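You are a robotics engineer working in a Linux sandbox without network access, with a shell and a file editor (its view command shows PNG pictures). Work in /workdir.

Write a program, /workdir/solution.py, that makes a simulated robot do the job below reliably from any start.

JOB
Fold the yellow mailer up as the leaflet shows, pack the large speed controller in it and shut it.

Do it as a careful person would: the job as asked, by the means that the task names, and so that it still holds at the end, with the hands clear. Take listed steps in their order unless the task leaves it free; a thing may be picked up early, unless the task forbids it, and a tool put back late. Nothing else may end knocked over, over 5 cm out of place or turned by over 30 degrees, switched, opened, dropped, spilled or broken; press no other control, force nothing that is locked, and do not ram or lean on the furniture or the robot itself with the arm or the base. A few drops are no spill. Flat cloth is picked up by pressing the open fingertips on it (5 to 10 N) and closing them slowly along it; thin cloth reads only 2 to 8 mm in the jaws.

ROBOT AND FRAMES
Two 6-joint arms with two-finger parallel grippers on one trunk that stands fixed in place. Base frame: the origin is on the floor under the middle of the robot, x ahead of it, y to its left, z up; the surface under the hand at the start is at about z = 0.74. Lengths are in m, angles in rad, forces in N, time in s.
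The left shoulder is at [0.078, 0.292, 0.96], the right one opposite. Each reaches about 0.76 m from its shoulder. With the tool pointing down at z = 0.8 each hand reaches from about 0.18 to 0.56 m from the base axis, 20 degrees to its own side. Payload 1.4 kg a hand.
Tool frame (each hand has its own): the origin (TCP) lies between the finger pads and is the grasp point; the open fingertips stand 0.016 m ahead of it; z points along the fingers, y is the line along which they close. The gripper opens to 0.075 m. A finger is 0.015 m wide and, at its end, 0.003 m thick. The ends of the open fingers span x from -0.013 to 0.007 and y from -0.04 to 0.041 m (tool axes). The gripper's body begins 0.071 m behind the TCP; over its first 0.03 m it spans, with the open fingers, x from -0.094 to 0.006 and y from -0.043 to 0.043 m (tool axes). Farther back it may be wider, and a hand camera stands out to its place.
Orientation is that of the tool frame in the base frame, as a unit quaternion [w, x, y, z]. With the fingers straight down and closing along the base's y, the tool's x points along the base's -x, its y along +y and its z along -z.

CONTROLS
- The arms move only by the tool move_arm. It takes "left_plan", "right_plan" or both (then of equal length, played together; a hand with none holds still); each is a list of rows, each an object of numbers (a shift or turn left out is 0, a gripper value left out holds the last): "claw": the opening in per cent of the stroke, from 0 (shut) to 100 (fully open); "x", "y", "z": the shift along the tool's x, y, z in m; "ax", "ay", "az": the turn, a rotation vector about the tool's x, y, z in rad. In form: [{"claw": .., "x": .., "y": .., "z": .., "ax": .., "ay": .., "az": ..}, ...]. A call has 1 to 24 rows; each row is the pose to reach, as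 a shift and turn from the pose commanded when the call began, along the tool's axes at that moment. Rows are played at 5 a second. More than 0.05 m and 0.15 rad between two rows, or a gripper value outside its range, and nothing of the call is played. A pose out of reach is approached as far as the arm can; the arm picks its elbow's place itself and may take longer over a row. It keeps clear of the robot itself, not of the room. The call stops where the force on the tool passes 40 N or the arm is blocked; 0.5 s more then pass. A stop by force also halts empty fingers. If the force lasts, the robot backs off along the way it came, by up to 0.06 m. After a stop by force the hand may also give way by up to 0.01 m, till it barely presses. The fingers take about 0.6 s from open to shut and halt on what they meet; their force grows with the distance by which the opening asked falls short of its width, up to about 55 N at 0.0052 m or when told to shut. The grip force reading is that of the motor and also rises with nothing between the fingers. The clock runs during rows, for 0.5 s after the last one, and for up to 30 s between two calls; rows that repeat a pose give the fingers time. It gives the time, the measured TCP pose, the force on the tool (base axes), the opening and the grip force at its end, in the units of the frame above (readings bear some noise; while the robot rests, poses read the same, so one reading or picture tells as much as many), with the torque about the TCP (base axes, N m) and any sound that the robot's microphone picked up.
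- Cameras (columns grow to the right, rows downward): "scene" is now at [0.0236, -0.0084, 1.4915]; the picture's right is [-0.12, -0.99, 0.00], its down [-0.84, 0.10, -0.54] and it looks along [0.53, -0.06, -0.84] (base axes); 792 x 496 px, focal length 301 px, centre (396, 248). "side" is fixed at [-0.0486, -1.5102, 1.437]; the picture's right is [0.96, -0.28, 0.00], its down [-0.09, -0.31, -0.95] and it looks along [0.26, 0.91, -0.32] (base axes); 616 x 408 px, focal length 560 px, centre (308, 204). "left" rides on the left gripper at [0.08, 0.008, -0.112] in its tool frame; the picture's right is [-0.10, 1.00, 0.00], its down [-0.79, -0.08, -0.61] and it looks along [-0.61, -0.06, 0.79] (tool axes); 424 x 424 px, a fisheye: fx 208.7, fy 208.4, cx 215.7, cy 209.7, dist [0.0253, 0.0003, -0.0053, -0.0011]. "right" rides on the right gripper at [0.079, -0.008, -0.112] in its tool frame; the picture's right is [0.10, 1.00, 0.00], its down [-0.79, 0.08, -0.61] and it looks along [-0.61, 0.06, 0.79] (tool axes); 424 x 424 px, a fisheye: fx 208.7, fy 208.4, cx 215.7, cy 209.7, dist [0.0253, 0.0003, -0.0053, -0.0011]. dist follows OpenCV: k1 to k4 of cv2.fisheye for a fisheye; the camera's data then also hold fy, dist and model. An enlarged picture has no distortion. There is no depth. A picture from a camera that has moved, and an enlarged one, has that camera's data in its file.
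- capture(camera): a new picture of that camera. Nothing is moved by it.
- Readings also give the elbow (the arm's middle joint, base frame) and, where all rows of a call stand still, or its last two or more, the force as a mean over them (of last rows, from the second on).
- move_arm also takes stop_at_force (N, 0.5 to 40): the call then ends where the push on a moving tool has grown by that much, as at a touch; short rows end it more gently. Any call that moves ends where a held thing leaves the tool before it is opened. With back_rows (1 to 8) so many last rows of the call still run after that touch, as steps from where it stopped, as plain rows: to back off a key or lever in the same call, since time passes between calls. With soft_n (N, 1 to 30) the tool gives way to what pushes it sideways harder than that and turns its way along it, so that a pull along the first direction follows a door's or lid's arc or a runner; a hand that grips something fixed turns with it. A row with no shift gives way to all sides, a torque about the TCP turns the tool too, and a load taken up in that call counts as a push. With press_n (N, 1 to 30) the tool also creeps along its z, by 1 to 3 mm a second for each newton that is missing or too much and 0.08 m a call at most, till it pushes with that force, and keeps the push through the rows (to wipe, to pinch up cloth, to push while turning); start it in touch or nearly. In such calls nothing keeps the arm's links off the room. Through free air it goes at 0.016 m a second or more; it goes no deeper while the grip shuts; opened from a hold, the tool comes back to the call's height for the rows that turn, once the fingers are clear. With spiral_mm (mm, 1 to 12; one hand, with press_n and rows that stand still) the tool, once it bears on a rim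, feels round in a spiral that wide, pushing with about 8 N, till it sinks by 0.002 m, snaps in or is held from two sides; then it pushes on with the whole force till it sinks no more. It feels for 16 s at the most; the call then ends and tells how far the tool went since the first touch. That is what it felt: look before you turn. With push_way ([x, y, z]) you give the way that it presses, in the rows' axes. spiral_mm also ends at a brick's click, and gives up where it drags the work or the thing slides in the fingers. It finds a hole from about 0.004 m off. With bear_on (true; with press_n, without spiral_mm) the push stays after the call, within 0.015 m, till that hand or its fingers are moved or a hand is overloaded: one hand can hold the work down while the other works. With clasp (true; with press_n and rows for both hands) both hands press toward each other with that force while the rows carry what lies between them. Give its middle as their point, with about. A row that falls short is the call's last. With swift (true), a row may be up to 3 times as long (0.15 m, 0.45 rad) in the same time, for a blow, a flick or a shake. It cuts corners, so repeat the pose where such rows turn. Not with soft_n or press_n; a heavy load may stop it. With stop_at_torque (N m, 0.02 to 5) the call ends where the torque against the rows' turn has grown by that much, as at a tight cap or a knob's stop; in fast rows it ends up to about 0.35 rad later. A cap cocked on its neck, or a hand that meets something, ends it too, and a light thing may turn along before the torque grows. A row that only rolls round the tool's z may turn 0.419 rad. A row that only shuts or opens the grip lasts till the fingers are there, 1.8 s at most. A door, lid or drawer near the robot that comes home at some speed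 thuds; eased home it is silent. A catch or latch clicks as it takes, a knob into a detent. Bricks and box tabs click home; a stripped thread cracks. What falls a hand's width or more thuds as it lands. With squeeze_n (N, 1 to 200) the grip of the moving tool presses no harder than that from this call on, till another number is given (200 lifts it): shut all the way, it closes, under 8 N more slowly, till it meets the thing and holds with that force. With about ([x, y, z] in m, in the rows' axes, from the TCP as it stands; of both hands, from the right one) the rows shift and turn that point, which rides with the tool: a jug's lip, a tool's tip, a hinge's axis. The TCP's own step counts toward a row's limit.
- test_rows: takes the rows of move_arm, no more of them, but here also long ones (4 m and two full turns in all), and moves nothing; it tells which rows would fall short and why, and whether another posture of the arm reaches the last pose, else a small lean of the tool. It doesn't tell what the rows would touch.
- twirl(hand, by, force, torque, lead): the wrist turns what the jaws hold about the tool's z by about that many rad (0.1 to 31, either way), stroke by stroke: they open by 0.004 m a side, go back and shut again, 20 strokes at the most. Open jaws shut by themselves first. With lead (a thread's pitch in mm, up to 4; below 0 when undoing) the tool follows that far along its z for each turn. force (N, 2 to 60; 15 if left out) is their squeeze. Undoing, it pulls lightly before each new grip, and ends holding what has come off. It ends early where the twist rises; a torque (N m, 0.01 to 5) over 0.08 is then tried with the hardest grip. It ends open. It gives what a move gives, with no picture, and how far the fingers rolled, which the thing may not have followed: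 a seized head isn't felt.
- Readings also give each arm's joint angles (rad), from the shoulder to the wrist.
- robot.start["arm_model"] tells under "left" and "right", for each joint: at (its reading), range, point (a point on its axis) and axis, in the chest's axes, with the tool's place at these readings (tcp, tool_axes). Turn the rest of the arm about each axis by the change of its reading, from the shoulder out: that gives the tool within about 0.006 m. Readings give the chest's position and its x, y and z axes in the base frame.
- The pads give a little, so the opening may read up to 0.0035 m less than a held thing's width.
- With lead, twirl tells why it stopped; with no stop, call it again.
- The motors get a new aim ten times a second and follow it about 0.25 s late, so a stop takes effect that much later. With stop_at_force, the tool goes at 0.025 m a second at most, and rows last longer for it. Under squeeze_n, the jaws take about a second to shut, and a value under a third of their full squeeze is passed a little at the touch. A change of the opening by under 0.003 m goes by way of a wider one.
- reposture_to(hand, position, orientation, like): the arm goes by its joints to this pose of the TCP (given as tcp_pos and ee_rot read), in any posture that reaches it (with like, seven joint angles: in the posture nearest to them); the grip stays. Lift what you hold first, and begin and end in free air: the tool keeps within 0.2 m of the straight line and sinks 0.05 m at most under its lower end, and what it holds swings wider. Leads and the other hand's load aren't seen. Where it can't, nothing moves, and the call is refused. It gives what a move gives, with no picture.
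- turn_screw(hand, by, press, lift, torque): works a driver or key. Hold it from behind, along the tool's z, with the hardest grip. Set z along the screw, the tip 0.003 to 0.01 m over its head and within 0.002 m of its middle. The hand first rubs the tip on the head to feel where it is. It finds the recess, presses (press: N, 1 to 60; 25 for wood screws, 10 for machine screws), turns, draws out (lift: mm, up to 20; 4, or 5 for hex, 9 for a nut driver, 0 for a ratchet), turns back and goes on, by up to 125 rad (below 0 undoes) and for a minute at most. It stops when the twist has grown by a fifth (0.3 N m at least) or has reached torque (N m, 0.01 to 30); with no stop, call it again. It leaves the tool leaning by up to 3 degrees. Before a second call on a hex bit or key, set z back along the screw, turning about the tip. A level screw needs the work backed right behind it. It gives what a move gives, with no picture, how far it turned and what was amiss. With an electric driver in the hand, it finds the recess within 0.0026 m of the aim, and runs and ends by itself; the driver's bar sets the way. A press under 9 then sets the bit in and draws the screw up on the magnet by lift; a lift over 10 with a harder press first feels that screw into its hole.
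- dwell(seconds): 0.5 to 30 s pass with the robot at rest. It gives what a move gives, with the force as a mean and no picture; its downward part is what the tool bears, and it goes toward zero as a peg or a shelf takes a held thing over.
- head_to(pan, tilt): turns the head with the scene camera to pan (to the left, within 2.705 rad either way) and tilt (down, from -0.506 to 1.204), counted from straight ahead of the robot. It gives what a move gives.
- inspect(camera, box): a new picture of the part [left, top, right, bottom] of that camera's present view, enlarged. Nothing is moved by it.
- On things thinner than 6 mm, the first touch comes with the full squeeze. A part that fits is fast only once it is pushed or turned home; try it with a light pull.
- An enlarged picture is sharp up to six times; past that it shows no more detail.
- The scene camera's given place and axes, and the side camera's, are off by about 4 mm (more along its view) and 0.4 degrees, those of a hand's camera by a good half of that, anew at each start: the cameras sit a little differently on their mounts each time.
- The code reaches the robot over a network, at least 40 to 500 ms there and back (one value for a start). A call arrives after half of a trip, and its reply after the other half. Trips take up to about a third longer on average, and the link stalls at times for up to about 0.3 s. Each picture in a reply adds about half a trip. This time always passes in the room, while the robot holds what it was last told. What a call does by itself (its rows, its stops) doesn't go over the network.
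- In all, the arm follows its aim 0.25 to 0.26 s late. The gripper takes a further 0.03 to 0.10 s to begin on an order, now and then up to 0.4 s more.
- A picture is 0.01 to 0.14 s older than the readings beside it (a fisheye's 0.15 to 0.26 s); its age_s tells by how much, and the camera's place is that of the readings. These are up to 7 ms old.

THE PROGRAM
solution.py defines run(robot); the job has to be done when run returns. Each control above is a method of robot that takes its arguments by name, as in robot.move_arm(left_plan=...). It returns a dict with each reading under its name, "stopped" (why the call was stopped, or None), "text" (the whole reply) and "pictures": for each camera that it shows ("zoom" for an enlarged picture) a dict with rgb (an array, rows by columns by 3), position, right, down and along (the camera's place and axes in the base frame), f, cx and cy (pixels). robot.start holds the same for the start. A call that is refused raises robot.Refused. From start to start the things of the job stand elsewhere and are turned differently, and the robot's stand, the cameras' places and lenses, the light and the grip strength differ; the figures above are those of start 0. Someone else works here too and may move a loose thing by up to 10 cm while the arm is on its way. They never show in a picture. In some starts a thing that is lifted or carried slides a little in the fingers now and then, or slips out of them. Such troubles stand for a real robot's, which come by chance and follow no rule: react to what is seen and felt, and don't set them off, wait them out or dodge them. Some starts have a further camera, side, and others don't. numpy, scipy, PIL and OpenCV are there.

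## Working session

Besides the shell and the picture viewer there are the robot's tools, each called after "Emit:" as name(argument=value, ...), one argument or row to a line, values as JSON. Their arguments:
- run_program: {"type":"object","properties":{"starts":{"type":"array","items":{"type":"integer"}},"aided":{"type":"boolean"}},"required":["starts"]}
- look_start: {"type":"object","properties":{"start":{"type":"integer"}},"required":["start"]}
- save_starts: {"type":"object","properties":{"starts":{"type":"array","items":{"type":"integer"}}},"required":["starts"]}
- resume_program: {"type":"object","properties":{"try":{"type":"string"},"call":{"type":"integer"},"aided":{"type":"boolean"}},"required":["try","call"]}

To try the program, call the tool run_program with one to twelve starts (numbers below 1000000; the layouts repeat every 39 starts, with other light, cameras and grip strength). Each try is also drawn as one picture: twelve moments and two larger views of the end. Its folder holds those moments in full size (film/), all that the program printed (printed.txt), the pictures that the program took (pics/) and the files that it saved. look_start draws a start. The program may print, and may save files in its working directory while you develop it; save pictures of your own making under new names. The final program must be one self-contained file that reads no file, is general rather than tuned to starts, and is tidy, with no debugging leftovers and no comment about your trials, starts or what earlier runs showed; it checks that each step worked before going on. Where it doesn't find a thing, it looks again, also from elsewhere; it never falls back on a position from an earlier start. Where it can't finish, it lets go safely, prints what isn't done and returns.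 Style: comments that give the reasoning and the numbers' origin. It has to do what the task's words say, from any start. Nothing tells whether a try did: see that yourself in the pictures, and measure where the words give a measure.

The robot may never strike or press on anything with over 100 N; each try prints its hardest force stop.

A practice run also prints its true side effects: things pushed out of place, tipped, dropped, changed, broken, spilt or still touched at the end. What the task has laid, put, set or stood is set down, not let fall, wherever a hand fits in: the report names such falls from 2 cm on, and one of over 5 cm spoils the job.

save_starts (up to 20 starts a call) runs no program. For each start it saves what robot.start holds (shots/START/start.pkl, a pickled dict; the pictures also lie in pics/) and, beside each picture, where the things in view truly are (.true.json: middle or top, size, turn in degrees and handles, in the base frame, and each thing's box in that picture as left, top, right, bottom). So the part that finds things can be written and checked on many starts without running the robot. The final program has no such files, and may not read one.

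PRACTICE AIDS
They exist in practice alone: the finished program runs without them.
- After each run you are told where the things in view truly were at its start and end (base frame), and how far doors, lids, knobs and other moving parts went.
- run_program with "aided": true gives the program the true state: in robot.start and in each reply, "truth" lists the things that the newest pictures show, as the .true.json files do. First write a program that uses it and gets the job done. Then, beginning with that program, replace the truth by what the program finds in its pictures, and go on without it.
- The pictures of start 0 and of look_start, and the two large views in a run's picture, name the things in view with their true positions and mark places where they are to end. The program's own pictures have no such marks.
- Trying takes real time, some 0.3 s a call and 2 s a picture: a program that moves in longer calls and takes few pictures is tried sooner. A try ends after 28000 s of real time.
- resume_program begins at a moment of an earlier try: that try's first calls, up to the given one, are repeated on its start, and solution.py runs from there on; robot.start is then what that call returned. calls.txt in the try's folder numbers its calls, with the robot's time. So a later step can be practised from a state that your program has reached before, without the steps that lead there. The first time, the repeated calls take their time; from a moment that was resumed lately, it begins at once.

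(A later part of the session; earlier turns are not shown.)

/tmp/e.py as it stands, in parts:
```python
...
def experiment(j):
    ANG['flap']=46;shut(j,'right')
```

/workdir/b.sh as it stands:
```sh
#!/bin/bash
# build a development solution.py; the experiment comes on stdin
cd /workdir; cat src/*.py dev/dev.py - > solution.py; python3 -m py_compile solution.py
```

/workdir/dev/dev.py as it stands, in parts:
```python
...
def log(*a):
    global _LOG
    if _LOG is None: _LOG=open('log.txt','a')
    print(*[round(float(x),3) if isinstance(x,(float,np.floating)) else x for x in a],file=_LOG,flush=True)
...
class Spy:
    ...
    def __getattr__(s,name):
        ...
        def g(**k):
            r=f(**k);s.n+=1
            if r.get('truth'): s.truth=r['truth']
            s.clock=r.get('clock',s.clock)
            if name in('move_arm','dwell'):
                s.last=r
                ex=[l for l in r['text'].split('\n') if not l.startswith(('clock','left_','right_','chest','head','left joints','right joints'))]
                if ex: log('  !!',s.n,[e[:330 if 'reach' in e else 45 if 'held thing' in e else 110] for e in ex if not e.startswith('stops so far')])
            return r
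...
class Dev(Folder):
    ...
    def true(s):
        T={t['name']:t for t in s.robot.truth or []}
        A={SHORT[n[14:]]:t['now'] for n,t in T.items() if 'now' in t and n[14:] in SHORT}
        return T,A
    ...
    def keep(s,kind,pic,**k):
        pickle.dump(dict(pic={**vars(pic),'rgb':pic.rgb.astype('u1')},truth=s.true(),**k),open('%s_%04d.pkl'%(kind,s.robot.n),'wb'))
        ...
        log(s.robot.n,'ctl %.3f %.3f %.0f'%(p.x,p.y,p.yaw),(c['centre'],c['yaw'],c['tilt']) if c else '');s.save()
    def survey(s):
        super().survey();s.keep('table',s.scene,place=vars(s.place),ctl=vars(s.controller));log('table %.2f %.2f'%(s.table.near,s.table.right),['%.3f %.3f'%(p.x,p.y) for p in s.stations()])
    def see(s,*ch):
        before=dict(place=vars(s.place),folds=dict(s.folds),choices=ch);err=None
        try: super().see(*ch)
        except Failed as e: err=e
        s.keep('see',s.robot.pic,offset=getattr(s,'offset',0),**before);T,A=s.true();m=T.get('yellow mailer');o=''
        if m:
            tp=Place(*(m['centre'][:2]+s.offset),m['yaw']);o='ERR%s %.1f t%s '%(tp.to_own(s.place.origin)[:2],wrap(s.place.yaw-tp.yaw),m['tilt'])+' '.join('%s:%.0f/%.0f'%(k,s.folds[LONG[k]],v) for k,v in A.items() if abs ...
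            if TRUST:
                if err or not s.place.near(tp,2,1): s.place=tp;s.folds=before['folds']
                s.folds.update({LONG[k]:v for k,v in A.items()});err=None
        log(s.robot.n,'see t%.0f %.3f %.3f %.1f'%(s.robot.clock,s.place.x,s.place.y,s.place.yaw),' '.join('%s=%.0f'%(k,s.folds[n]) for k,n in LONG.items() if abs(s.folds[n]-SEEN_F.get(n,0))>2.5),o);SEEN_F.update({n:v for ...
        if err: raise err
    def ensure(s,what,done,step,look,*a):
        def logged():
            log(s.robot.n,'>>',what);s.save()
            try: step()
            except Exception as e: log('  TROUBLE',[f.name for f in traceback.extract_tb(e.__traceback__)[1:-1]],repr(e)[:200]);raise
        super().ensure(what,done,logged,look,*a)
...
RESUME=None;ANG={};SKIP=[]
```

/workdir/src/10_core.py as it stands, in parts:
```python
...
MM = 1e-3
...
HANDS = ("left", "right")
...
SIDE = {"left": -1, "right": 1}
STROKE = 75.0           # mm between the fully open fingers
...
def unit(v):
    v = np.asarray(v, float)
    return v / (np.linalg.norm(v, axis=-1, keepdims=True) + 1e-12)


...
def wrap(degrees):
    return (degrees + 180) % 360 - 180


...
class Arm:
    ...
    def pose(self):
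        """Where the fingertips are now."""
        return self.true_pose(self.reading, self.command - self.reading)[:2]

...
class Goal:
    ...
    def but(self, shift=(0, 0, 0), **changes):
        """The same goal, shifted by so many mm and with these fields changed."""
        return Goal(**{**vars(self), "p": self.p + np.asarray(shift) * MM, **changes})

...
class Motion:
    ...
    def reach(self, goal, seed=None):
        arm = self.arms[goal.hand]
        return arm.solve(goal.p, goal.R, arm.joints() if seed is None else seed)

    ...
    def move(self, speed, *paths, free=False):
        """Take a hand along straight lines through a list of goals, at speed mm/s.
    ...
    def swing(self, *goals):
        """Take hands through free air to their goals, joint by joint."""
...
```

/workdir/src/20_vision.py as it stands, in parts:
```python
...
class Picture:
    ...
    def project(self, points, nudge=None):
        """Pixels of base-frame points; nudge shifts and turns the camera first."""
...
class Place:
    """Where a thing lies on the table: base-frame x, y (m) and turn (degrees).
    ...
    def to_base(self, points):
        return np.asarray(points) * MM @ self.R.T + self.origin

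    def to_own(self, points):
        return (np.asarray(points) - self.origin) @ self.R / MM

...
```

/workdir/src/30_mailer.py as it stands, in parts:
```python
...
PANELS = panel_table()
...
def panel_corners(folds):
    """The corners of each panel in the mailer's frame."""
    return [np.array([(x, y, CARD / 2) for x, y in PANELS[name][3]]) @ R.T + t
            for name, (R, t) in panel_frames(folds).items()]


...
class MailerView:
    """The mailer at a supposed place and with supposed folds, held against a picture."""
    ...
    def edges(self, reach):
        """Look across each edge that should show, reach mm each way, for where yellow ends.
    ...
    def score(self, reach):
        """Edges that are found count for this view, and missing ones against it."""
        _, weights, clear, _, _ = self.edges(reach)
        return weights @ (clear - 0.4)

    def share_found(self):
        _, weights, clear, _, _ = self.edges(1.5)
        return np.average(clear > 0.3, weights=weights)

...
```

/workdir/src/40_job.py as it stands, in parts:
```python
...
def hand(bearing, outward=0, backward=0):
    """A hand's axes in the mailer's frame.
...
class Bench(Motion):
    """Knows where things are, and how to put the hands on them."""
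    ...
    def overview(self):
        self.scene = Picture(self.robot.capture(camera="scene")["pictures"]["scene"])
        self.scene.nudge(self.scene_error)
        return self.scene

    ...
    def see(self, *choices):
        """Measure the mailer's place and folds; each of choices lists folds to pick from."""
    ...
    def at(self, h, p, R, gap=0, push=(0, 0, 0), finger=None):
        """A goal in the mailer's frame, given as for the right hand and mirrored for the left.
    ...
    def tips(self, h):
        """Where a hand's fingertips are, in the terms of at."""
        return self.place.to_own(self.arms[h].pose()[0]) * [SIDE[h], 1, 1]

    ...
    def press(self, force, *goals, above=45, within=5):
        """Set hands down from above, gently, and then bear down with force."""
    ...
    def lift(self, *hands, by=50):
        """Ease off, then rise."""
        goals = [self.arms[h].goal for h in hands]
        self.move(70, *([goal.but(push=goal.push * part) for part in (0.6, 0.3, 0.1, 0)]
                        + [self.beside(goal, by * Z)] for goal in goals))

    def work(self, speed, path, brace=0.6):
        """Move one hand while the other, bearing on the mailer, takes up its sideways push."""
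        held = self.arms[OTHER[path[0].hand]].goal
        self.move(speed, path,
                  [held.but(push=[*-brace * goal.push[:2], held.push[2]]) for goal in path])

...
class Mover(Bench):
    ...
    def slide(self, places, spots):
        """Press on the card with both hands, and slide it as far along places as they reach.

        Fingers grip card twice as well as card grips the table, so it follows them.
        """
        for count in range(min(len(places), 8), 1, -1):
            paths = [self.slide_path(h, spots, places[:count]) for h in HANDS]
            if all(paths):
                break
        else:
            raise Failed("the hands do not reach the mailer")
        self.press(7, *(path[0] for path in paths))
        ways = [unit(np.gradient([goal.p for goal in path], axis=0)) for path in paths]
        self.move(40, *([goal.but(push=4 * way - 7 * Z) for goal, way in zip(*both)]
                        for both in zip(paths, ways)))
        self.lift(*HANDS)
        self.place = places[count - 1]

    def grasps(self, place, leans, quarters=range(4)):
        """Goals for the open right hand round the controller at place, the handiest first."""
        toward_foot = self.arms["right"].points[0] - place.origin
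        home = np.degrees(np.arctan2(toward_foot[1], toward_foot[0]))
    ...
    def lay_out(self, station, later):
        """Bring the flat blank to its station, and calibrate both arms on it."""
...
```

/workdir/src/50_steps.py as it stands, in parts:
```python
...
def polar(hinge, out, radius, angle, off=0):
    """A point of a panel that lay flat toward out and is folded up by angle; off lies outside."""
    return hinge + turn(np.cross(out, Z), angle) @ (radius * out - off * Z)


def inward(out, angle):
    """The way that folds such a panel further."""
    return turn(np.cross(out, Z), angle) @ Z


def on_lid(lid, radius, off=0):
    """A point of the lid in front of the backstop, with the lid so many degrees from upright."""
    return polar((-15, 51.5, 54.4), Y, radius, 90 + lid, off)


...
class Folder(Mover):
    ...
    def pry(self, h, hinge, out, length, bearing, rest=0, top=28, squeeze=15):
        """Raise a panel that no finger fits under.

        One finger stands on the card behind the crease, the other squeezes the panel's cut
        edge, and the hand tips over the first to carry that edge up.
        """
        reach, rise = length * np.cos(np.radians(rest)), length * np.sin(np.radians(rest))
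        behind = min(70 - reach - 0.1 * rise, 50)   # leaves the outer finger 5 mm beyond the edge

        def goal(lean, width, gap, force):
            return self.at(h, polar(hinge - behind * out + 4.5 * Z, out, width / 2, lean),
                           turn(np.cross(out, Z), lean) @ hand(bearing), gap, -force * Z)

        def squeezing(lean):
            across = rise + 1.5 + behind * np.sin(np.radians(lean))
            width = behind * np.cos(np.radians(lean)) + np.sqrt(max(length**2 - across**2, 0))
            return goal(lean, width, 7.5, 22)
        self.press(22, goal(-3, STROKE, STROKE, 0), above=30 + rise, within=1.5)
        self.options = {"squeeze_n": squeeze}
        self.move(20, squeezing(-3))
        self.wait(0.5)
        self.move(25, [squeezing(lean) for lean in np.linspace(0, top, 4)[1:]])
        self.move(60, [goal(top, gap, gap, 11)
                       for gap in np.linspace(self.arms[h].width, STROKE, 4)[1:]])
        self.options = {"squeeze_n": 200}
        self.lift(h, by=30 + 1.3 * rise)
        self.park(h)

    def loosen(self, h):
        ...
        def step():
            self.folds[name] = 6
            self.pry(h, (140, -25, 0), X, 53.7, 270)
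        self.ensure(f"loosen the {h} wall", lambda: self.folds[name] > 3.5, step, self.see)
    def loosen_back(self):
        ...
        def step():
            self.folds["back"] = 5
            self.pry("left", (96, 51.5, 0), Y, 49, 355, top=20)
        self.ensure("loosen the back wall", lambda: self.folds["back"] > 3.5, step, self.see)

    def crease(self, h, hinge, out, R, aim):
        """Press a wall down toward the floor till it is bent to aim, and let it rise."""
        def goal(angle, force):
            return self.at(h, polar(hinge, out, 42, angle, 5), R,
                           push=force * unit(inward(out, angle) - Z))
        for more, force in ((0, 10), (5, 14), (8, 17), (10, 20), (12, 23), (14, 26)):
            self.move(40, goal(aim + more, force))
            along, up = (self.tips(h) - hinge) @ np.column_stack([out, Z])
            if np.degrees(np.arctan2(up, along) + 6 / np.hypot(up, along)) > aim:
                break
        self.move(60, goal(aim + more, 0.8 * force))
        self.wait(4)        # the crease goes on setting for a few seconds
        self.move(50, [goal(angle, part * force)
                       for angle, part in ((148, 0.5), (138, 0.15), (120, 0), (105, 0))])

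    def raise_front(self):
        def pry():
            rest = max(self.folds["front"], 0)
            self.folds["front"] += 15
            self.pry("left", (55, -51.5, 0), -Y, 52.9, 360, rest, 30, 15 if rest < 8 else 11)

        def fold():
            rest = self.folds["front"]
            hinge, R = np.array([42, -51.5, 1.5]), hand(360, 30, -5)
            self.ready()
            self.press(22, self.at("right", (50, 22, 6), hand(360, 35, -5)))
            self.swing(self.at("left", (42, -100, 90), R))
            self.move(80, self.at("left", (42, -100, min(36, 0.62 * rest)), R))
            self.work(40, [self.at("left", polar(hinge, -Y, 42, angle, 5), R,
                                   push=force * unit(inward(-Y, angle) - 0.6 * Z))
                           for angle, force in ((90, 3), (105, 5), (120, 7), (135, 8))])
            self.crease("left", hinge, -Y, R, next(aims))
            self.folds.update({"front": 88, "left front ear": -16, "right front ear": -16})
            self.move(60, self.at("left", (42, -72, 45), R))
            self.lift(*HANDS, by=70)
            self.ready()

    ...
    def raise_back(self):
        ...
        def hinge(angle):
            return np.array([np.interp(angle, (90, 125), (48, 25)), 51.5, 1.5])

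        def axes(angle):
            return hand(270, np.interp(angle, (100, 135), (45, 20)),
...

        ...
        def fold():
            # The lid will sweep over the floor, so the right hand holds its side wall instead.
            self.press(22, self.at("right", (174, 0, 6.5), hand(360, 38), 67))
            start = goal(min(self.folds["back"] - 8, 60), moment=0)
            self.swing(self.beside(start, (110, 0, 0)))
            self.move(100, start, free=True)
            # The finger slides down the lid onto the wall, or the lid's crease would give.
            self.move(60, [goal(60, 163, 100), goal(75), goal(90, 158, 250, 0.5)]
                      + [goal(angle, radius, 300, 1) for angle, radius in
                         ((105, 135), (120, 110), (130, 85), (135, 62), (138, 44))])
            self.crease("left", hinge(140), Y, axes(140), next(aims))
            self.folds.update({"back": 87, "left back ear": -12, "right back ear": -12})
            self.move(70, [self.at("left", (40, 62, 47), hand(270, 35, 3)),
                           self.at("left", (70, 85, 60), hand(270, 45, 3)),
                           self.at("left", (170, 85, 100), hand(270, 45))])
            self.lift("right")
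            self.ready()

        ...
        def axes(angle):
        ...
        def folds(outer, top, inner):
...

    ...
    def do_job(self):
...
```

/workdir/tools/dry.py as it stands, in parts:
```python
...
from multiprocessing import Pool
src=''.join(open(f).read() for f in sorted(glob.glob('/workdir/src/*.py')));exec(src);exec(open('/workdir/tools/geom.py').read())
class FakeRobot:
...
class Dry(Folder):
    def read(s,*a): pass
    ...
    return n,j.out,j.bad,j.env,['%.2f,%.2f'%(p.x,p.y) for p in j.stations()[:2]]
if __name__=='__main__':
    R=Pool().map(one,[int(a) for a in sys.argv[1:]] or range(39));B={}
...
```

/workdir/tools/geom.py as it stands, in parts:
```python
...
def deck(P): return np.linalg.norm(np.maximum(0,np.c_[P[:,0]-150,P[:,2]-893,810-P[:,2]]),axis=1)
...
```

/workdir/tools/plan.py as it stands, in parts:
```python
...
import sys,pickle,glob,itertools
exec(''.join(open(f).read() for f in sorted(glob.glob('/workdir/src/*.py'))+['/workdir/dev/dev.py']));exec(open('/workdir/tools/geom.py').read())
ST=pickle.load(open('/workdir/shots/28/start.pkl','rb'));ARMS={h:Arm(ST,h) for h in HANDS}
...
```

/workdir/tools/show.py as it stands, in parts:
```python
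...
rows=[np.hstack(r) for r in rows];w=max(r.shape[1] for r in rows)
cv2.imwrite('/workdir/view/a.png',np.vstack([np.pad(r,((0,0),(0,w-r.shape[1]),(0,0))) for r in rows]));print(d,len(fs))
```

```bash
cd /workdir && cat > tools/ed.py <<'E'
import glob
def rep(old,new):
    hits=[f for f in glob.glob('/workdir/src/*.py')+['/workdir/dev/dev.py'] if old in open(f).read()]
    assert len(hits)==1 and open(hits[0]).read().count(old)==1,(hits,old)
    s=open(hits[0]).read();open(hits[0],'w').write(s.replace(old,new))
E
PYTHONPATH=tools python3 - <<'E'
from ed import rep
rep('''    def crease(self, h, hinge, out, R, aim):
        """Press a wall down toward the floor till it is bent to aim, and let it rise."""
        def goal(angle, force):
            return self.at(h, polar(hinge, out, 42, angle, 5), R,
                           push=force * unit(inward(out, angle) - Z))
''','''    def crease(self, h, hinge, out, R, aim, downward):
        """Press a wall down toward the floor till it is bent to aim, and let it rise.

        A push that is more downward than square to the wall keeps the mailer from sliding, but
        only a pad has the friction for it; the back of a finger would slip toward the crease.
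        """
        def goal(angle, force):
            return self.at(h, polar(hinge, out, 42, angle, 5), R,
                           push=force * unit(inward(out, angle) - downward * Z))
''')
rep('''            if np.degrees(np.arctan2(up, along) + 6 / np.hypot(up, along)) > aim:
''','''            radius = np.hypot(up, along)
            if np.degrees(np.arctan2(up, along) + 6 / radius) > aim or radius < 27:
''')
rep("push=force * unit(inward(-Y, angle) - 0.6 * Z))","push=force * unit(inward(-Y, angle) - 0.2 * Z))")
rep('self.crease("left", hinge, -Y, R, next(aims))','self.crease("left", hinge, -Y, R, next(aims), 0.1)')
rep('self.crease("left", hinge(140), Y, axes(140), next(aims))','self.crease("left", hinge(140), Y, axes(140), next(aims), 1)')
rep('''        self.move(60, [goal(top, gap, gap, 11)
                       for gap in np.linspace(self.arms[h].width, STROKE, 4)[1:]])
''','''        self.move(60, [goal(top, gap, gap, force) for gap, force in
                       zip(np.linspace(self.arms[h].width, STROKE, 4)[1:], (22, 22, 16))])
''')
rep('''        self.press(22, goal(-3, STROKE, STROKE, 0), above=30 + rise, within=1.5)
''','''        while top > 24 and self.reach(goal(top + 2, STROKE, 0, 0).but(away * Z)) is None:
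            top -= 2
        self.press(22, goal(-3, STROKE, STROKE, 0), above=30 + rise, within=1.5)
''')
rep('''        behind = min(70 - reach - 0.1 * rise, 50)   # leaves the outer finger 5 mm beyond the edge
''','''        behind = min(70 - reach - 0.1 * rise, 50)   # leaves the outer finger 5 mm beyond the edge
        away = 30 + 1.3 * rise
''')
rep("self.lift(h, by=30 + 1.3 * rise)","self.lift(h, by=away)")
rep("self.pry(h, (140, -25, 0), X, 53.7, 270)",'''# Beside the tab: on the side that suits the reach, and keeps the camera off the deck.
            self.pry(h, (140, 25 if self.place.x < 0.345 else -25, 0), X, 53.7, 270)''')
rep("Y, 49, 355, top=20)","Y, 49, 355, top=26)")
rep("360, rest, 30, 15 if rest < 8 else 11)","360, rest, 38, 15 if rest < 8 else 11)")
rep('''        ways = [unit(np.gradient([goal.p for goal in path], axis=0)) for path in paths]
''','''        arms = self.arms.values()
        ends = [arm.pose()[0] + path[-1].p - path[0].p for arm, path in zip(arms, paths)]
        ways = [unit(np.gradient([goal.p for goal in path], axis=0)) for path in paths]
''')
rep('''                        for both in zip(paths, ways)))
''','''                        for both in zip(paths, ways)))
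        for _ in range(2):      # the soft arms stop short, by 6 mm for each newton that they lack
            lags = [(end - arm.pose()[0]) * [1, 1, 0] / MM for arm, end in zip(arms, ends)]
            if np.abs(lags).max() > 3:
                self.move(40, *(arm.goal.but(push=arm.goal.push + lag / 7)
                                for arm, lag in zip(arms, lags)))
''')
rep('''    def survey(s):
''','''    def lay_out(s,*a):
        if not(RESUME and s.arms['right'].sightings): super().lay_out(*a)
    def shift(s,st):
        if RESUME and(st.yaw==-90 and s.folds['back']>30 or s.folds['right back ear']>30): return
        super().shift(st)
    def survey(s):
        if RESUME: return
''')
rep("if ex: log('  !!',s.n,[e[:330 if 'reach' in e else 45 if 'held thing' in e else 110] for e in ex if not e.startswith('stops so far')])","ex=[e[:200 if 'reach' in e else 45 if 'held thing' in e else 90] for e in ex if not e.startswith('stops so far')]\n                if ex: log('  !!',s.n,ex)")
rep("[1:-1]],repr(e)[:200]);raise","[1:-1]],repr(e)[:70]);raise")
E
python3 tools/dry.py 0 12 27 34 && printf 'RESUME=(67,144)\nimport glob as _g\ndef experiment(j): j.do_job()\n' | ./b.sh; grep -n "runs/%03d" dev/dev.py | cut -c1-60
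```

```text
0 0.33,0.07 0.33,0.07 ctl(0.57,-0.08) s cal7 s; 12 0.33,0.07 0.33,0.07 ctl(0.57,-0.08) s s cal7 s; 27 0.37,0.09 0.37,0.09 ctl(0.57,-0.08) s cal6 s; 34 0.36,0.07 0.36,0.07 ctl(0.58,-0.23) s cal7 s; 
hands:poke_ear1463 4 [(6, 0), (6, 12), (6, 27)]
table:pick_controller1151 1 [(5, 27)]
table:set_controller_down1161 1 [(5, 27)]
table:set_controller_down1165 1 [(5, 27)]
48:            import glob;n=path[1];C=pickle.loads(lzma.dec
```

```bash
cd /workdir && PYTHONPATH=tools python3 - <<'E'
from ed import rep
rep("glob.glob('/workdir/runs/%03d_*/cks.pkl'%path[0])[0]","'/workdir/runs/%s/cks.pkl'%path[0]")
E
cat > r.sh <<'E'
#!/bin/bash
# r.sh try call [TRUST] : build a solution that goes on with the job from a checkpoint
printf 'RESUME=("%s",%s);TRUST=%s\ndef experiment(j): j.do_job()\n' $1 $2 ${3:-True} | /workdir/b.sh
python3 -c "
import pickle,lzma;C=pickle.loads(lzma.decompress(open('/workdir/runs/$1/cks.pkl','rb').read()));print('ok' if $2 in C else 'NO CHECKPOINT')"
E
chmod +x r.sh; ./r.sh 067_start12 122
```

```text
ok
```

Emit:
resume_program(
  try="067_start12",
  call=122,
  aided=true,
)

```text
start 12: the program ran to its end; ended at 453 s after 86 calls; force stops 0; side effects: none; picture: runs/068_start12/film.png
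truly, at the start (base frame, m): yellow mailer middle [0.383, 0.339, 0.741], turned -114.0 degrees; large speed controller middle [0.47, -0.037, 0.758], turned -162.0 degrees; yellow mailer inside top [0.387, 0.338, 0.743], turned -114.0 degrees; orange lead middle [0.32, -0.315, 0.743]; red lead middle [0.265, -0.315, 0.743]; blue lead middle [0.375, -0.315, 0.743]; orange plug middle [0.317, -0.431, 0.746], turned 180.0 degrees; red plug middle [0.262, -0.429, 0.746], turned 180.0 degrees; blue plug middle [0.372, -0.431, 0.746], turned 180.0 degrees; yellow mailer right front ear middle [0.272, 0.277, 0.741], turned to -0.0 degrees (shut 90.0, open 0.0); orange plug middle [0.317, -0.199, 0.746], turned 0.0 degrees; yellow mailer front wall middle [0.312, 0.371, 0.741], turned to 0.0 degrees (shut 90.0, open 0.0); red plug middle [0.262, -0.201, 0.746], turned 0.0 degrees; blue plug middle [0.372, -0.199, 0.746], turned 0.0 degrees; yellow mailer right outer wall middle [0.338, 0.239, 0.741], turned to -0.0 degrees (shut 90.0, open 0.0); yellow mailer right wall top middle [0.326, 0.212, 0.741], turned to -0.0 degrees (shut 90.0, open 0.0)
truly, at the end (base frame, m): yellow mailer middle [0.344, 0.077, 0.749], turned -93.0 degrees; large speed controller middle [0.585, -0.079, 0.758], turned -166.0 degrees; yellow mailer inside top [0.348, 0.077, 0.75], turned -93.0 degrees; orange plug middle [0.317, -0.199, 0.746], turned 0.0 degrees; yellow mailer left inner wall middle [0.354, 0.245, 0.753], turned to 8.4 degrees (shut 90.0, open 0.0); red plug middle [0.262, -0.201, 0.746], turned 0.0 degrees; yellow mailer right inner wall middle [0.334, -0.091, 0.753], turned to 9.0 degrees (shut 90.0, open 0.0); blue plug middle [0.372, -0.199, 0.746], turned 0.0 degrees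; yellow mailer left wall top middle [0.352, 0.216, 0.749], turned to 0.5 degrees (shut 90.0, open 0.0); yellow mailer right wall top middle [0.335, -0.063, 0.749], turned to 0.5 degrees (shut 90.0, open 0.0); yellow mailer left front ear middle [0.29, 0.182, 0.779], turned to -5.8 degrees (shut 90.0, open 0.0); yellow mailer right front ear middle [0.278, -0.022, 0.779], turned to -5.8 degrees (shut 90.0, open 0.0); yellow mailer left outer wall middle [0.35, 0.187, 0.749], turned to 0.0 degrees (shut 90.0, open 0.0); yellow mailer right outer wall middle [0.337, -0.033, 0.749], turned to 0.1 degrees (shut 90.0, open 0.0); orange lead middle [0.32, -0.315, 0.743]; red lead middle [0.265, -0.315, 0.743]
truly, parts that move: yellow mailer right front ear turns from 90 (shut) to 0 (open) degrees: -0 at the start, -17.7 to 0.2 on the way, -5.8 at the end; yellow mailer front wall turns from 90 (shut) to 0 (open) degrees: 0 at the start, 0 to 142.6 on the way, 67.4 at the end; yellow mailer right outer wall turns from 90 (shut) to 0 (open) degrees: -0 at the start, -0.3 to 0.5 on the way, 0.1 at the end; yellow mailer right wall top turns from 90 (shut) to 0 (open) degrees: -0 at the start, -0 to 10.1 on the way, 0.5 at the end; yellow mailer left front ear turns from 90 (shut) to 0 (open) degrees: -0 at the start, -17.7 to 0.9 on the way, -5.8 at the end; yellow mailer left outer wall turns from 90 (shut) to 0 (open) degrees: -0 at the start, -0.3 to 1 on the way, 0 at the end; yellow mailer right lid wing turns from 90 (shut) to 0 (open) degrees: 0 at the start, 0 to 0.1 on the way, 0 at the end; yellow mailer right back ear turns from 90 (shut) to 0 (open) degrees: 0 at the start, 0 to 0 on the way, -0 at the end
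```

```bash
cd /workdir; cat > l.sh <<'E'
#!/bin/bash
# l.sh [try] [from] [to]: compact step log
cd /workdir; d=$(ls -d runs/*$1*/ | tail -1)
python3 - $d ${2:-0} ${3:-99999} <<'P'
import sys,re
n=0
for l in open(sys.argv[1]+'log.txt'):
    l=l.rstrip();m=re.match(r'(\d+) ',l)
    if m: n=int(m[1])
    if not int(sys.argv[2])<=n<=int(sys.argv[3]) or ' ctl ' in l: continue
    l=re.sub(r'ERR\[ ?-?[01]\.\d? +-?[01]\.\d? ?\] -?0\.\d ','',l).replace(' t0 ',' ').replace('the ','').replace(' 0.',' .')
    print(l[:300],end=' ' if '>>' in l else '\n')
P
E
./l.sh
```

```text
122 >> pry up front wall 133 see t268 .337 .070 -90.4 F=14 B=6 lI=8 rI=10 t0
133 >> pry up front wall 143 see t292 .342 .069 -91.0 F=21 t0
143 >> pry up front wall 153 see t316 .347 .068 -91.4 F=27 t0
153 >> pry up front wall 163 see t340 .349 .067 -92.0 F=61 t3
163 >> fold front wall 178 see t379 .353 .068 -94.5 lfe=-6 rfe=-6 t8 lfe:-15/-6
178 >> fold front wall 193 see t416 .349 .070 -94.2 F=66 lfe:-15/-6 rfe:-11/-6
193 >> fold front wall 208 see t453 .343 .072 -93.3  t8
EXC [('experiment', 1905), ('do_job', 1744), ('raise_front', 1387), ('ensure', 1872), ('ensure', 1052)] Failed('could not fold front wall: it did not stay so')
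```

```bash
cd /workdir && awk '$1>=130 && $1<=160' runs/068_start12/detail.txt | grep "pry:13[12][0-9]" | grep F= | cut -c1-130;  awk '$1>=167 && $1<=190' runs/068_start12/detail.txt | grep -v "press\|ready\|lift" | cut -c1-170
```

```text
139 pry:1316 lag[ 2 -7 -3] L[-53.3,-65.9,19.4]f[0,-7,22]w49 g11 m[-4,5,1] -1 t0 F=48
140 pry:1317 lag[  2 -11   1] L[-53.2,-75.3,27.2]f[1,2,14]w74 g0 m[-4,5,2] -1 t0 F=20
149 pry:1316 lag[ 1 -9 -2] L[-53.8,-65.5,18.9]f[-1,-7,22]w46 g7 m[-4,6,1] -0 t0 B=8 F=56
150 pry:1317 lag[  2 -11   1] L[-53.4,-74.7,26.3]f[0,1,14]w74 g0 m[-4,6,2] -0 t0 F=26
157 pry:1314 lag[ 0 -4  0] L[-54.7,-68.5,3.0]f[0,-4,24]w62 g10 m[-5,-2,1] 0 t0 F=27 lO=0.9
159 pry:1316 lag[  1  10 -12] L[-54.3,-44.4,7.6]f[-1,-3,18]w11 g2 m[-5,0,1] -1 t0 F=119
160 pry:1317 lag[  2 -10   1] L[-53.3,-72.8,25.5]f[0,2,14]w74 g0 m[-4,3,1] -1 t0 F=59
168 fold:1371 lag[-1 -1  0] L[-43.3,-101.1,90.3]f[0,3,-1] m[-5,0,1] 0 t0 
169 fold:1372 lag[-2 -1  0] L[-43.8,-101.2,36.5]f[-1,0,1] m[-5,0,1] 0 t0 
170 fold:1373 lag[0 6 0] lag[0 0 2] L[-42.0,-19.6,34.4]f[0,-7,6] m[-6,3,1] -2 t0 F=137 lO=0.0 lfe=-4.1 rfe=-4.1
171 crease:1350 lag[0 3 2] L[-42.0,-16.7,31.5]f[0,-9,10] m[-6,3,1] -3 t0 F=142 lfe=-15 rfe=-15
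172 crease:1355 lag[0 3 2]  m[-6,3,1] -3 t0 lfe=-17 rfe=-17
174 crease:1357 lag[-2 -3 -2] L[-44.0,-48.6,41.6]f[1,4,-2] m[-7,3,1] -3 t0 F=93 lfe=-6 rfe=-6
175 fold:1378 lag[ 0  0 -1] L[-42.0,-71.8,44.3]f[0,3,-1] m[-7,3,1] -3 t0 F=84
183 fold:1371 lag[ 0 -1  0] L[-41.8,-100.9,89.5]f[0,3,0] m[-6,0,1] -0 t0 
184 fold:1372 lag[ 0 -1  0] L[-42.4,-100.7,35.5]f[0,0,2] m[-6,0,1] -0 t0 
185 fold:1373 lag[-1 25  2] lag[ 1 -1  2] L[-43.3,-0.3,36.2]f[1,-3,1] m[-6,1,1] -0 t0 
186 crease:1350 lag[-8 21 -4] L[-49.7,2.6,23.1]f[0,-4,2] m[-6,1,1] -0 t0 
187 crease:1355 lag[-12  16  -6] L[-53.7,-1.8,21.1]f[0,0,-3] m[-6,1,1] -0 t0 
189 crease:1357 lag[-6  4 -1] L[-48.1,-41.0,42.1]f[1,3,-1] m[-6,0,1] -0 t0 
190 fold:1378 lag[0 6 2] L[-41.9,-65.7,46.7]f[1,6,-2] m[-6,0,1] -0 t0 F=66
```

```bash
cd /workdir && PYTHONPATH=tools python3 - <<'E'
from ed import rep
rep('''    def crease(self, h, hinge, out, R, aim, downward):
        """Press a wall down toward the floor till it is bent to aim, and let it rise.

        A push that is more downward than square to the wall keeps the mailer from sliding, but
        only a pad has the friction for it; the back of a finger would slip toward the crease.
        """
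        def goal(angle, force):
            return self.at(h, polar(hinge, out, 42, angle, 5), R,
                           push=force * unit(inward(out, angle) - downward * Z))
''','''    def crease(self, h, hinge, out, R, aim):
        """Press a wall down toward the floor till it is bent to aim, and let it rise.

        A push that is more downward than square to the wall keeps the mailer from sliding.
        Only a pad has the friction for that; the back of a finger would slip.
        """
        def goal(angle, force):
            return self.at(h, polar(hinge, out, 42, angle, 4), R, self.arms[h].gap,
                           force * unit(inward(out, angle) - Z), finger=out)
''')
rep("np.arctan2(up, along) + 6 / radius) > aim or","np.arctan2(up, along) + 4.5 / radius) > aim or")
rep("along, up = (self.tips(h) - hinge) @","along, up = (self.tips(h, finger=out) - hinge) @")
rep('''    def tips(self, h):
        """Where a hand's fingertips are, in the terms of at."""
        return self.place.to_own(self.arms[h].pose()[0]) * [SIDE[h], 1, 1]
''','''    def tips(self, h, finger=(0, 0, 0)):
        """Where a hand's fingertips are, or one of them, in the terms of at."""
        (p, R), mirror = self.arms[h].pose(), np.array([SIDE[h], 1, 1])
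        across = R[:, 1] @ self.place.R * mirror
        return (self.place.to_own(p) * mirror
                + across * np.sign(across @ finger) * self.arms[h].width / 2)
''')
rep('''        arm = self.arms["right"]
        across = arm.pose()[1][:, 1] @ self.place.R
        _, y, z = self.tips("right") + across * np.sign(across[1]) * arm.width / 2 - on_lid(0, 0)
''','''        _, y, z = self.tips("right", finger=Y) - on_lid(0, 0)
''')
rep('''            rest = self.folds["front"]
            hinge, R = np.array([42, -51.5, 1.5]), hand(360, 30, -5)
''','''            def goal(p, push=(0, 0, 0)):
                return self.at("left", p, R, 45, push, finger=-Y)
            hinge, R = np.array([42, -51.5, 1.5]), hand(360, 30, -5)
''')
rep('''            self.swing(self.at("left", (42, -100, 90), R))
            self.move(80, self.at("left", (42, -100, min(36, 0.62 * rest)), R))
            self.work(40, [self.at("left", polar(hinge, -Y, 42, angle, 5), R,
                                   push=force * unit(inward(-Y, angle) - 0.2 * Z))
                           for angle, force in ((90, 3), (105, 5), (120, 7), (135, 8))])
            self.crease("left", hinge, -Y, R, next(aims), 0.1)
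''','''            self.swing(goal((42, -98, 90)))
            self.move(80, goal((42, -98, min(36, 0.6 * self.folds["front"]))))
            self.work(40, [goal(polar(hinge, -Y, 42, angle, 3),
                                force * unit(inward(-Y, angle) - 0.4 * Z))
                           for angle, force in ((90, 3), (105, 5), (120, 7), (135, 8))])
            self.crease("left", hinge, -Y, R, next(aims))
''')
rep('self.move(60, self.at("left", (42, -72, 45), R))','self.move(60, goal((42, -75, 45)))')
rep('axes(140), next(aims), 1)','axes(140), next(aims))')
rep('''        while top > 24 and self.reach(goal(top + 2, STROKE, 0, 0).but(away * Z)) is None:
            top -= 2
''','')
rep('''        away = 30 + 1.3 * rise
''','')
rep("self.lift(h, by=away)","self.lift(h, by=30 + 1.3 * rise)")
rep("360, rest, 38, 15 if","360, rest, 30, 15 if")
rep('''        s.keep('see',s.robot.pic,offset''','''        if s.robot.truth: s.more_truth({k for g in ch for k in g[0]})
        s.keep('see',s.robot.pic,offset''')
rep('''    def close_up(s,*a):
''','''    def more_truth(s,names):
        for n in sorted(names):
            if n not in[LONG[k] for k in s.true()[1]]:
                had=s.robot.truth;u,v=s.scene.project(s.place.to_base(panel_corners(s.folds)[list(PANELS).index(n)].mean(0)))
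                s.robot.inspect(camera='scene',box=[int(u-12),int(v-10),int(u+12),int(v+10)]);s.robot.truth=had+s.robot.truth
    def close_up(s,*a):
''')
E
cat > tools/t_see.py <<'E'
# t_see.py [-v] files... : rerun Bench.see on saved pictures; -v draws overlays to view/a.png
import sys,glob,pickle
from multiprocessing import Pool
exec(''.join(open(f).read() for f in sorted(glob.glob('/workdir/src/*.py'))))
LONG={'F':'front','B':'back','lid':'lid','flap':'flap',**{h[0]+b:h+' '+a for h in HANDS for a,b in{'outer':'O','top':'T','inner':'I','front ear':'fe','back ear':'be','wing':'w'}.items()}}
def load(f):
    d=pickle.load(open(f,'rb'));p=object.__new__(Picture);vars(p).update(d['pic']);p.rgb=np.float32(p.rgb);return d,p
def draw(p,place,folds):
    v=MailerView(p,place,folds);im=np.ascontiguousarray((255*(p.rgb[...,::-1]/255)**.7).astype('u1'));seen,w,clear,px,out=v.edges(1.5)
    for q,c in zip(v.pixels[seen],clear): cv2.circle(im,tuple(int(x) for x in np.round(q)),2,(0,160,0) if c>.3 else (0,0,255),-1)
    return im
def one(f):
    d,p=load(f);j=object.__new__(Bench);j.place=Place(d['place']['x'],d['place']['y'],d['place']['yaw']);j.folds=d['folds'];j.close_up=lambda *a:p;o=''
    try: j.see(*d['choices'])
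    except Failed: o='FAILED '
    T,A=d['truth'];m=T.get('yellow mailer');v=MailerView(p,j.place,j.folds)
    if m:
        tp=Place(*(m['centre'][:2]+d['offset']),m['yaw']);e=tp.to_own(j.place.origin)[:2];y=wrap(j.place.yaw-tp.yaw)
        if np.abs(e).max()>1.5 or abs(y)>1 or abs(m['tilt']-j.folds['floor'])>2.5: o+='%s %.1f t%.0f/%d '%(e.round(1),y,j.folds['floor'],m['tilt'])
    o+=' '.join('%s:%.0f/%.0f'%(k,j.folds[LONG[k]],x) for k,x in A.items() if abs(j.folds[LONG[k]]-x)>3.5)
    if V: o+=' '+' '.join('%s=%.0f'%(k,j.folds[n]) for k,n in LONG.items() if abs(j.folds[n])>3 and k not in A)
    if o or v.share_found()<.7: o='%s %.2f %s'%(f[f.index('runs/')+5:].replace('start','').replace('see_0','')[:-4],v.share_found(),o)
    return o,draw(p,j.place,j.folds) if V else 0
V='-v' in sys.argv
if __name__=='__main__':
    R=Pool().map(one,[a for a in sys.argv[1:] if a!='-v'])
    for o,_ in R:
        if o: print(o)
    print(len(R),'pictures')
    if V: cv2.imwrite('/workdir/view/a.png',np.hstack([cv2.resize(i,None,fx=520/i.shape[0],fy=520/i.shape[0],interpolation=cv2.INTER_AREA)[:520] for _,i in R]))
E
python3 tools/t_see.py -v runs/068_start12/see_0178.pkl runs/067_start28/see_0190.pkl
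```

```text
068_12/178 0.87 lfe:-15/-6 F=60 B=7
067_28/190 0.90  F=75 B=8
2 pictures
```

View /workdir/view/a.png

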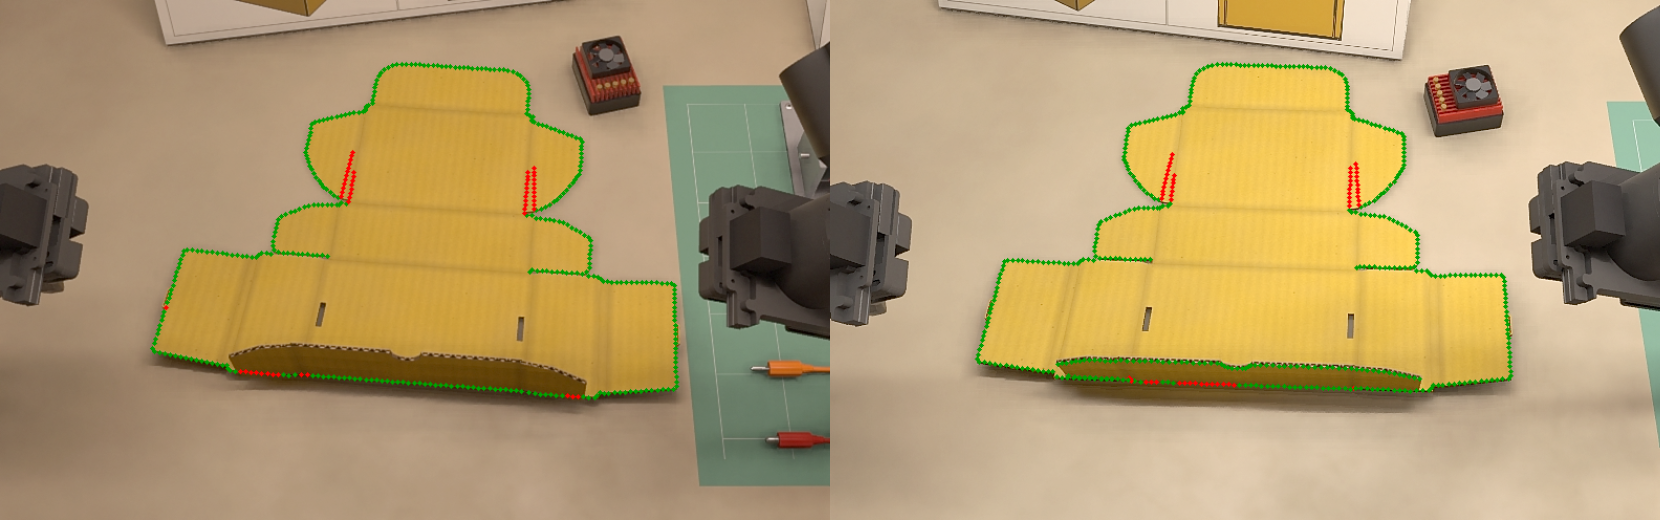

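```bash
cd /workdir && PYTHONPATH=tools python3 - <<'E'
from ed import rep
rep("HALF_OUTLINE[-15:-6]","HALF_OUTLINE[-16:-7]")
rep('''        """Edges that are found count for this view, and missing ones against it."""
        _, weights, clear, _, _ = self.edges(reach)
        return weights @ (clear - 0.4)
''','''        """Edges that are found count for this view, each once, and missing ones against it."""
        _, weights, clear, pixels, out = self.edges(reach)
        apart = np.linalg.norm(pixels[:, None] - pixels, axis=-1) / self.scale
        claims = (np.clip(1 - apart / 4, 0, 1) * (out @ out.T > 0.5)) @ (weights * (clear > 0))
        return weights @ (clear / np.maximum(claims, 1) - 0.35)
''')
E
python3 tools/t_see.py runs/06[78]*/see*.pkl; python3 tools/t_see.py -v runs/068_start12/see_0178.pkl runs/067_start12/see_0217.pkl;  python3 tools/dry.py 0 27 && ./r.sh 068_start12 163
```

```text
067_12/181 0.98 lfe:-16/1
067_12/200 0.99 lfe:-16/1
067_12/217 0.99 lfe:-12/0 rfe:-5/-1
068_12/178 0.91 lfe:-15/-6
068_12/193 0.86 lfe:-15/-6 rfe:-11/-6
37 pictures
068_12/178 0.91 lfe:-15/-6 F=85 B=7
067_12/217 0.99 lfe:-12/0 rfe:-5/-1 F=63 B=7
2 pictures
0 0.33,0.07 0.33,0.07 ctl(0.57,-0.08) s cal7 s; 27 0.37,0.09 0.37,0.09 ctl(0.57,-0.08) s cal6 s; 
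hands:poke_ear1466 2 [(6, 0), (6, 27)]
table:pick_controller1156 1 [(5, 27)]
table:set_controller_down1166 1 [(5, 27)]
table:set_controller_down1170 1 [(5, 27)]
lim:pry1322 1 [(2, 27)]
lim:park999 1 [(3, 27)]
ok
```

```bash
cd /workdir && cat > /tmp/d.py <<'E'
import sys;sys.argv=['x'];exec(open('/workdir/tools/t_see.py').read().split("V='-v'")[0])
d,p=load('/workdir/runs/067_start12/see_0217.pkl');j=object.__new__(Bench);j.place=Place(d['place']['x'],d['place']['y'],d['place']['yaw']);j.folds=d['folds'];j.close_up=lambda *a:p;j.see(*d['choices'])
for e in({},{'left front ear':0,'right front ear':0}): print([(a,round(MailerView(p,j.place,{**j.folds,**e,'front':a}).score(2.5))) for a in range(57,93,3)])
ims=[draw(p,j.place,{**j.folds,**e,'front':a}) for a in(63,79)];h=ims[0].shape[0];cv2.imwrite('/workdir/view/a.png',np.hstack([i[h//2:h*7//8,100:-100] for i in ims]))
E
python3 /tmp/d.py
```

```text
[(57, 137), (60, 158), (63, 168), (66, 159), (69, 134), (72, 130), (75, 130), (78, 132), (81, 157), (84, 139), (87, 137), (90, 138)]
[(57, 133), (60, 158), (63, 168), (66, 157), (69, 142), (72, 145), (75, 145), (78, 153), (81, 175), (84, 143), (87, 141), (90, 140)]
```

View /workdir/view/a.png

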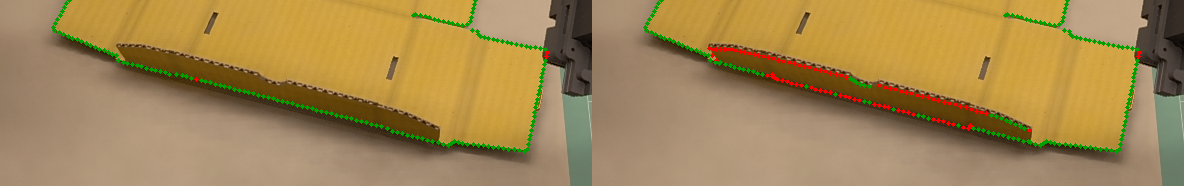

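Emit:
resume_program(
  try="068_start12",
  call=163,
  aided=true,
)

```text
start 12: the program ran to its end; ended at 456 s after 50 calls; force stops 0; side effects: none; picture: runs/069_start12/film.png
truly, at the start (base frame, m): yellow mailer middle [0.383, 0.339, 0.741], turned -114.0 degrees; large speed controller middle [0.47, -0.037, 0.758], turned -162.0 degrees; yellow mailer inside top [0.387, 0.338, 0.743], turned -114.0 degrees; orange lead middle [0.32, -0.315, 0.743]; red lead middle [0.265, -0.315, 0.743]; blue lead middle [0.375, -0.315, 0.743]; orange plug middle [0.317, -0.431, 0.746], turned 180.0 degrees; red plug middle [0.262, -0.429, 0.746], turned 180.0 degrees; blue plug middle [0.372, -0.431, 0.746], turned 180.0 degrees; yellow mailer right front ear middle [0.272, 0.277, 0.741], turned to -0.0 degrees (shut 90.0, open 0.0); orange plug middle [0.317, -0.199, 0.746], turned 0.0 degrees; yellow mailer front wall middle [0.312, 0.371, 0.741], turned to 0.0 degrees (shut 90.0, open 0.0); red plug middle [0.262, -0.201, 0.746], turned 0.0 degrees; blue plug middle [0.372, -0.199, 0.746], turned 0.0 degrees; yellow mailer right outer wall middle [0.338, 0.239, 0.741], turned to -0.0 degrees (shut 90.0, open 0.0); yellow mailer right wall top middle [0.326, 0.212, 0.741], turned to -0.0 degrees (shut 90.0, open 0.0)
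truly, at the end (base frame, m): yellow mailer middle [0.354, 0.073, 0.749], turned -94.0 degrees; large speed controller middle [0.585, -0.079, 0.758], turned -166.0 degrees; yellow mailer inside top [0.358, 0.073, 0.75], turned -94.0 degrees; orange plug middle [0.317, -0.199, 0.746], turned 0.0 degrees; red plug middle [0.262, -0.201, 0.746], turned 0.0 degrees; yellow mailer right inner wall middle [0.342, -0.095, 0.753], turned to 9.0 degrees (shut 90.0, open 0.0); yellow mailer left inner wall middle [0.366, 0.241, 0.753], turned to 8.4 degrees (shut 90.0, open 0.0); blue plug middle [0.372, -0.199, 0.746], turned 0.0 degrees; yellow mailer left wall top middle [0.364, 0.213, 0.749], turned to 0.6 degrees (shut 90.0, open 0.0); yellow mailer right wall top middle [0.343, -0.066, 0.749], turned to 0.5 degrees (shut 90.0, open 0.0); yellow mailer left front ear middle [0.301, 0.174, 0.783], turned to -41.5 degrees (shut 90.0, open 0.0); yellow mailer right front ear middle [0.287, -0.019, 0.783], turned to -41.5 degrees (shut 90.0, open 0.0); yellow mailer left outer wall middle [0.362, 0.183, 0.749], turned to 0.2 degrees (shut 90.0, open 0.0); yellow mailer right outer wall middle [0.345, -0.036, 0.749], turned to 0.1 degrees (shut 90.0, open 0.0); orange lead middle [0.32, -0.315, 0.743]; red lead middle [0.265, -0.315, 0.743]
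truly, parts that move: yellow mailer right front ear turns from 90 (shut) to 0 (open) degrees: -0 at the start, -74.8 to 0.2 on the way, -41.5 at the end; yellow mailer front wall turns from 90 (shut) to 0 (open) degrees: 0 at the start, 0 to 159.8 on the way, 94.8 at the end; yellow mailer right outer wall turns from 90 (shut) to 0 (open) degrees: -0 at the start, -0 to 0.5 on the way, 0.1 at the end; yellow mailer right wall top turns from 90 (shut) to 0 (open) degrees: -0 at the start, -0 to 0.9 on the way, 0.5 at the end; yellow mailer left inner wall turns from 90 (shut) to 0 (open) degrees: 8.3 at the start, 8.3 to 8.4 on the way, 8.4 at the end; yellow mailer left wall top turns from 90 (shut) to 0 (open) degrees: 1.2 at the start, 0.6 to 1.2 on the way, 0.6 at the end; yellow mailer left front ear turns from 90 (shut) to 0 (open) degrees: 0.9 at the start, -74.8 to 0.9 on the way, -41.5 at the end; yellow mailer left outer wall turns from 90 (shut) to 0 (open) degrees: -0 at the start, -0 to 1 on the way, 0.2 at the end
```

```bash
cd /workdir; ./l.sh
```

```text
163 >> fold front wall 179 see t378 .351 .068 -93.0 F=60 B=7 lI=8 rI=9 t8 lfe:-16/-1 rfe:-16/-1
179 >> fold front wall 197 see t418 .352 .068 -93.4 lfe=-42 rfe=-42 t8 lfe:-17/-42 rfe:-16/-42
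197 >> fold front wall 213 see t455 .353 .068 -94.1  t8 lfe:-16/-42 rfe:-17/-42
EXC [('experiment', 1912), ('do_job', 1745), ('raise_front', 1390), ('ensure', 1879), ('ensure', 1057)] Failed('could not fold front wall: it did not stay so')
```

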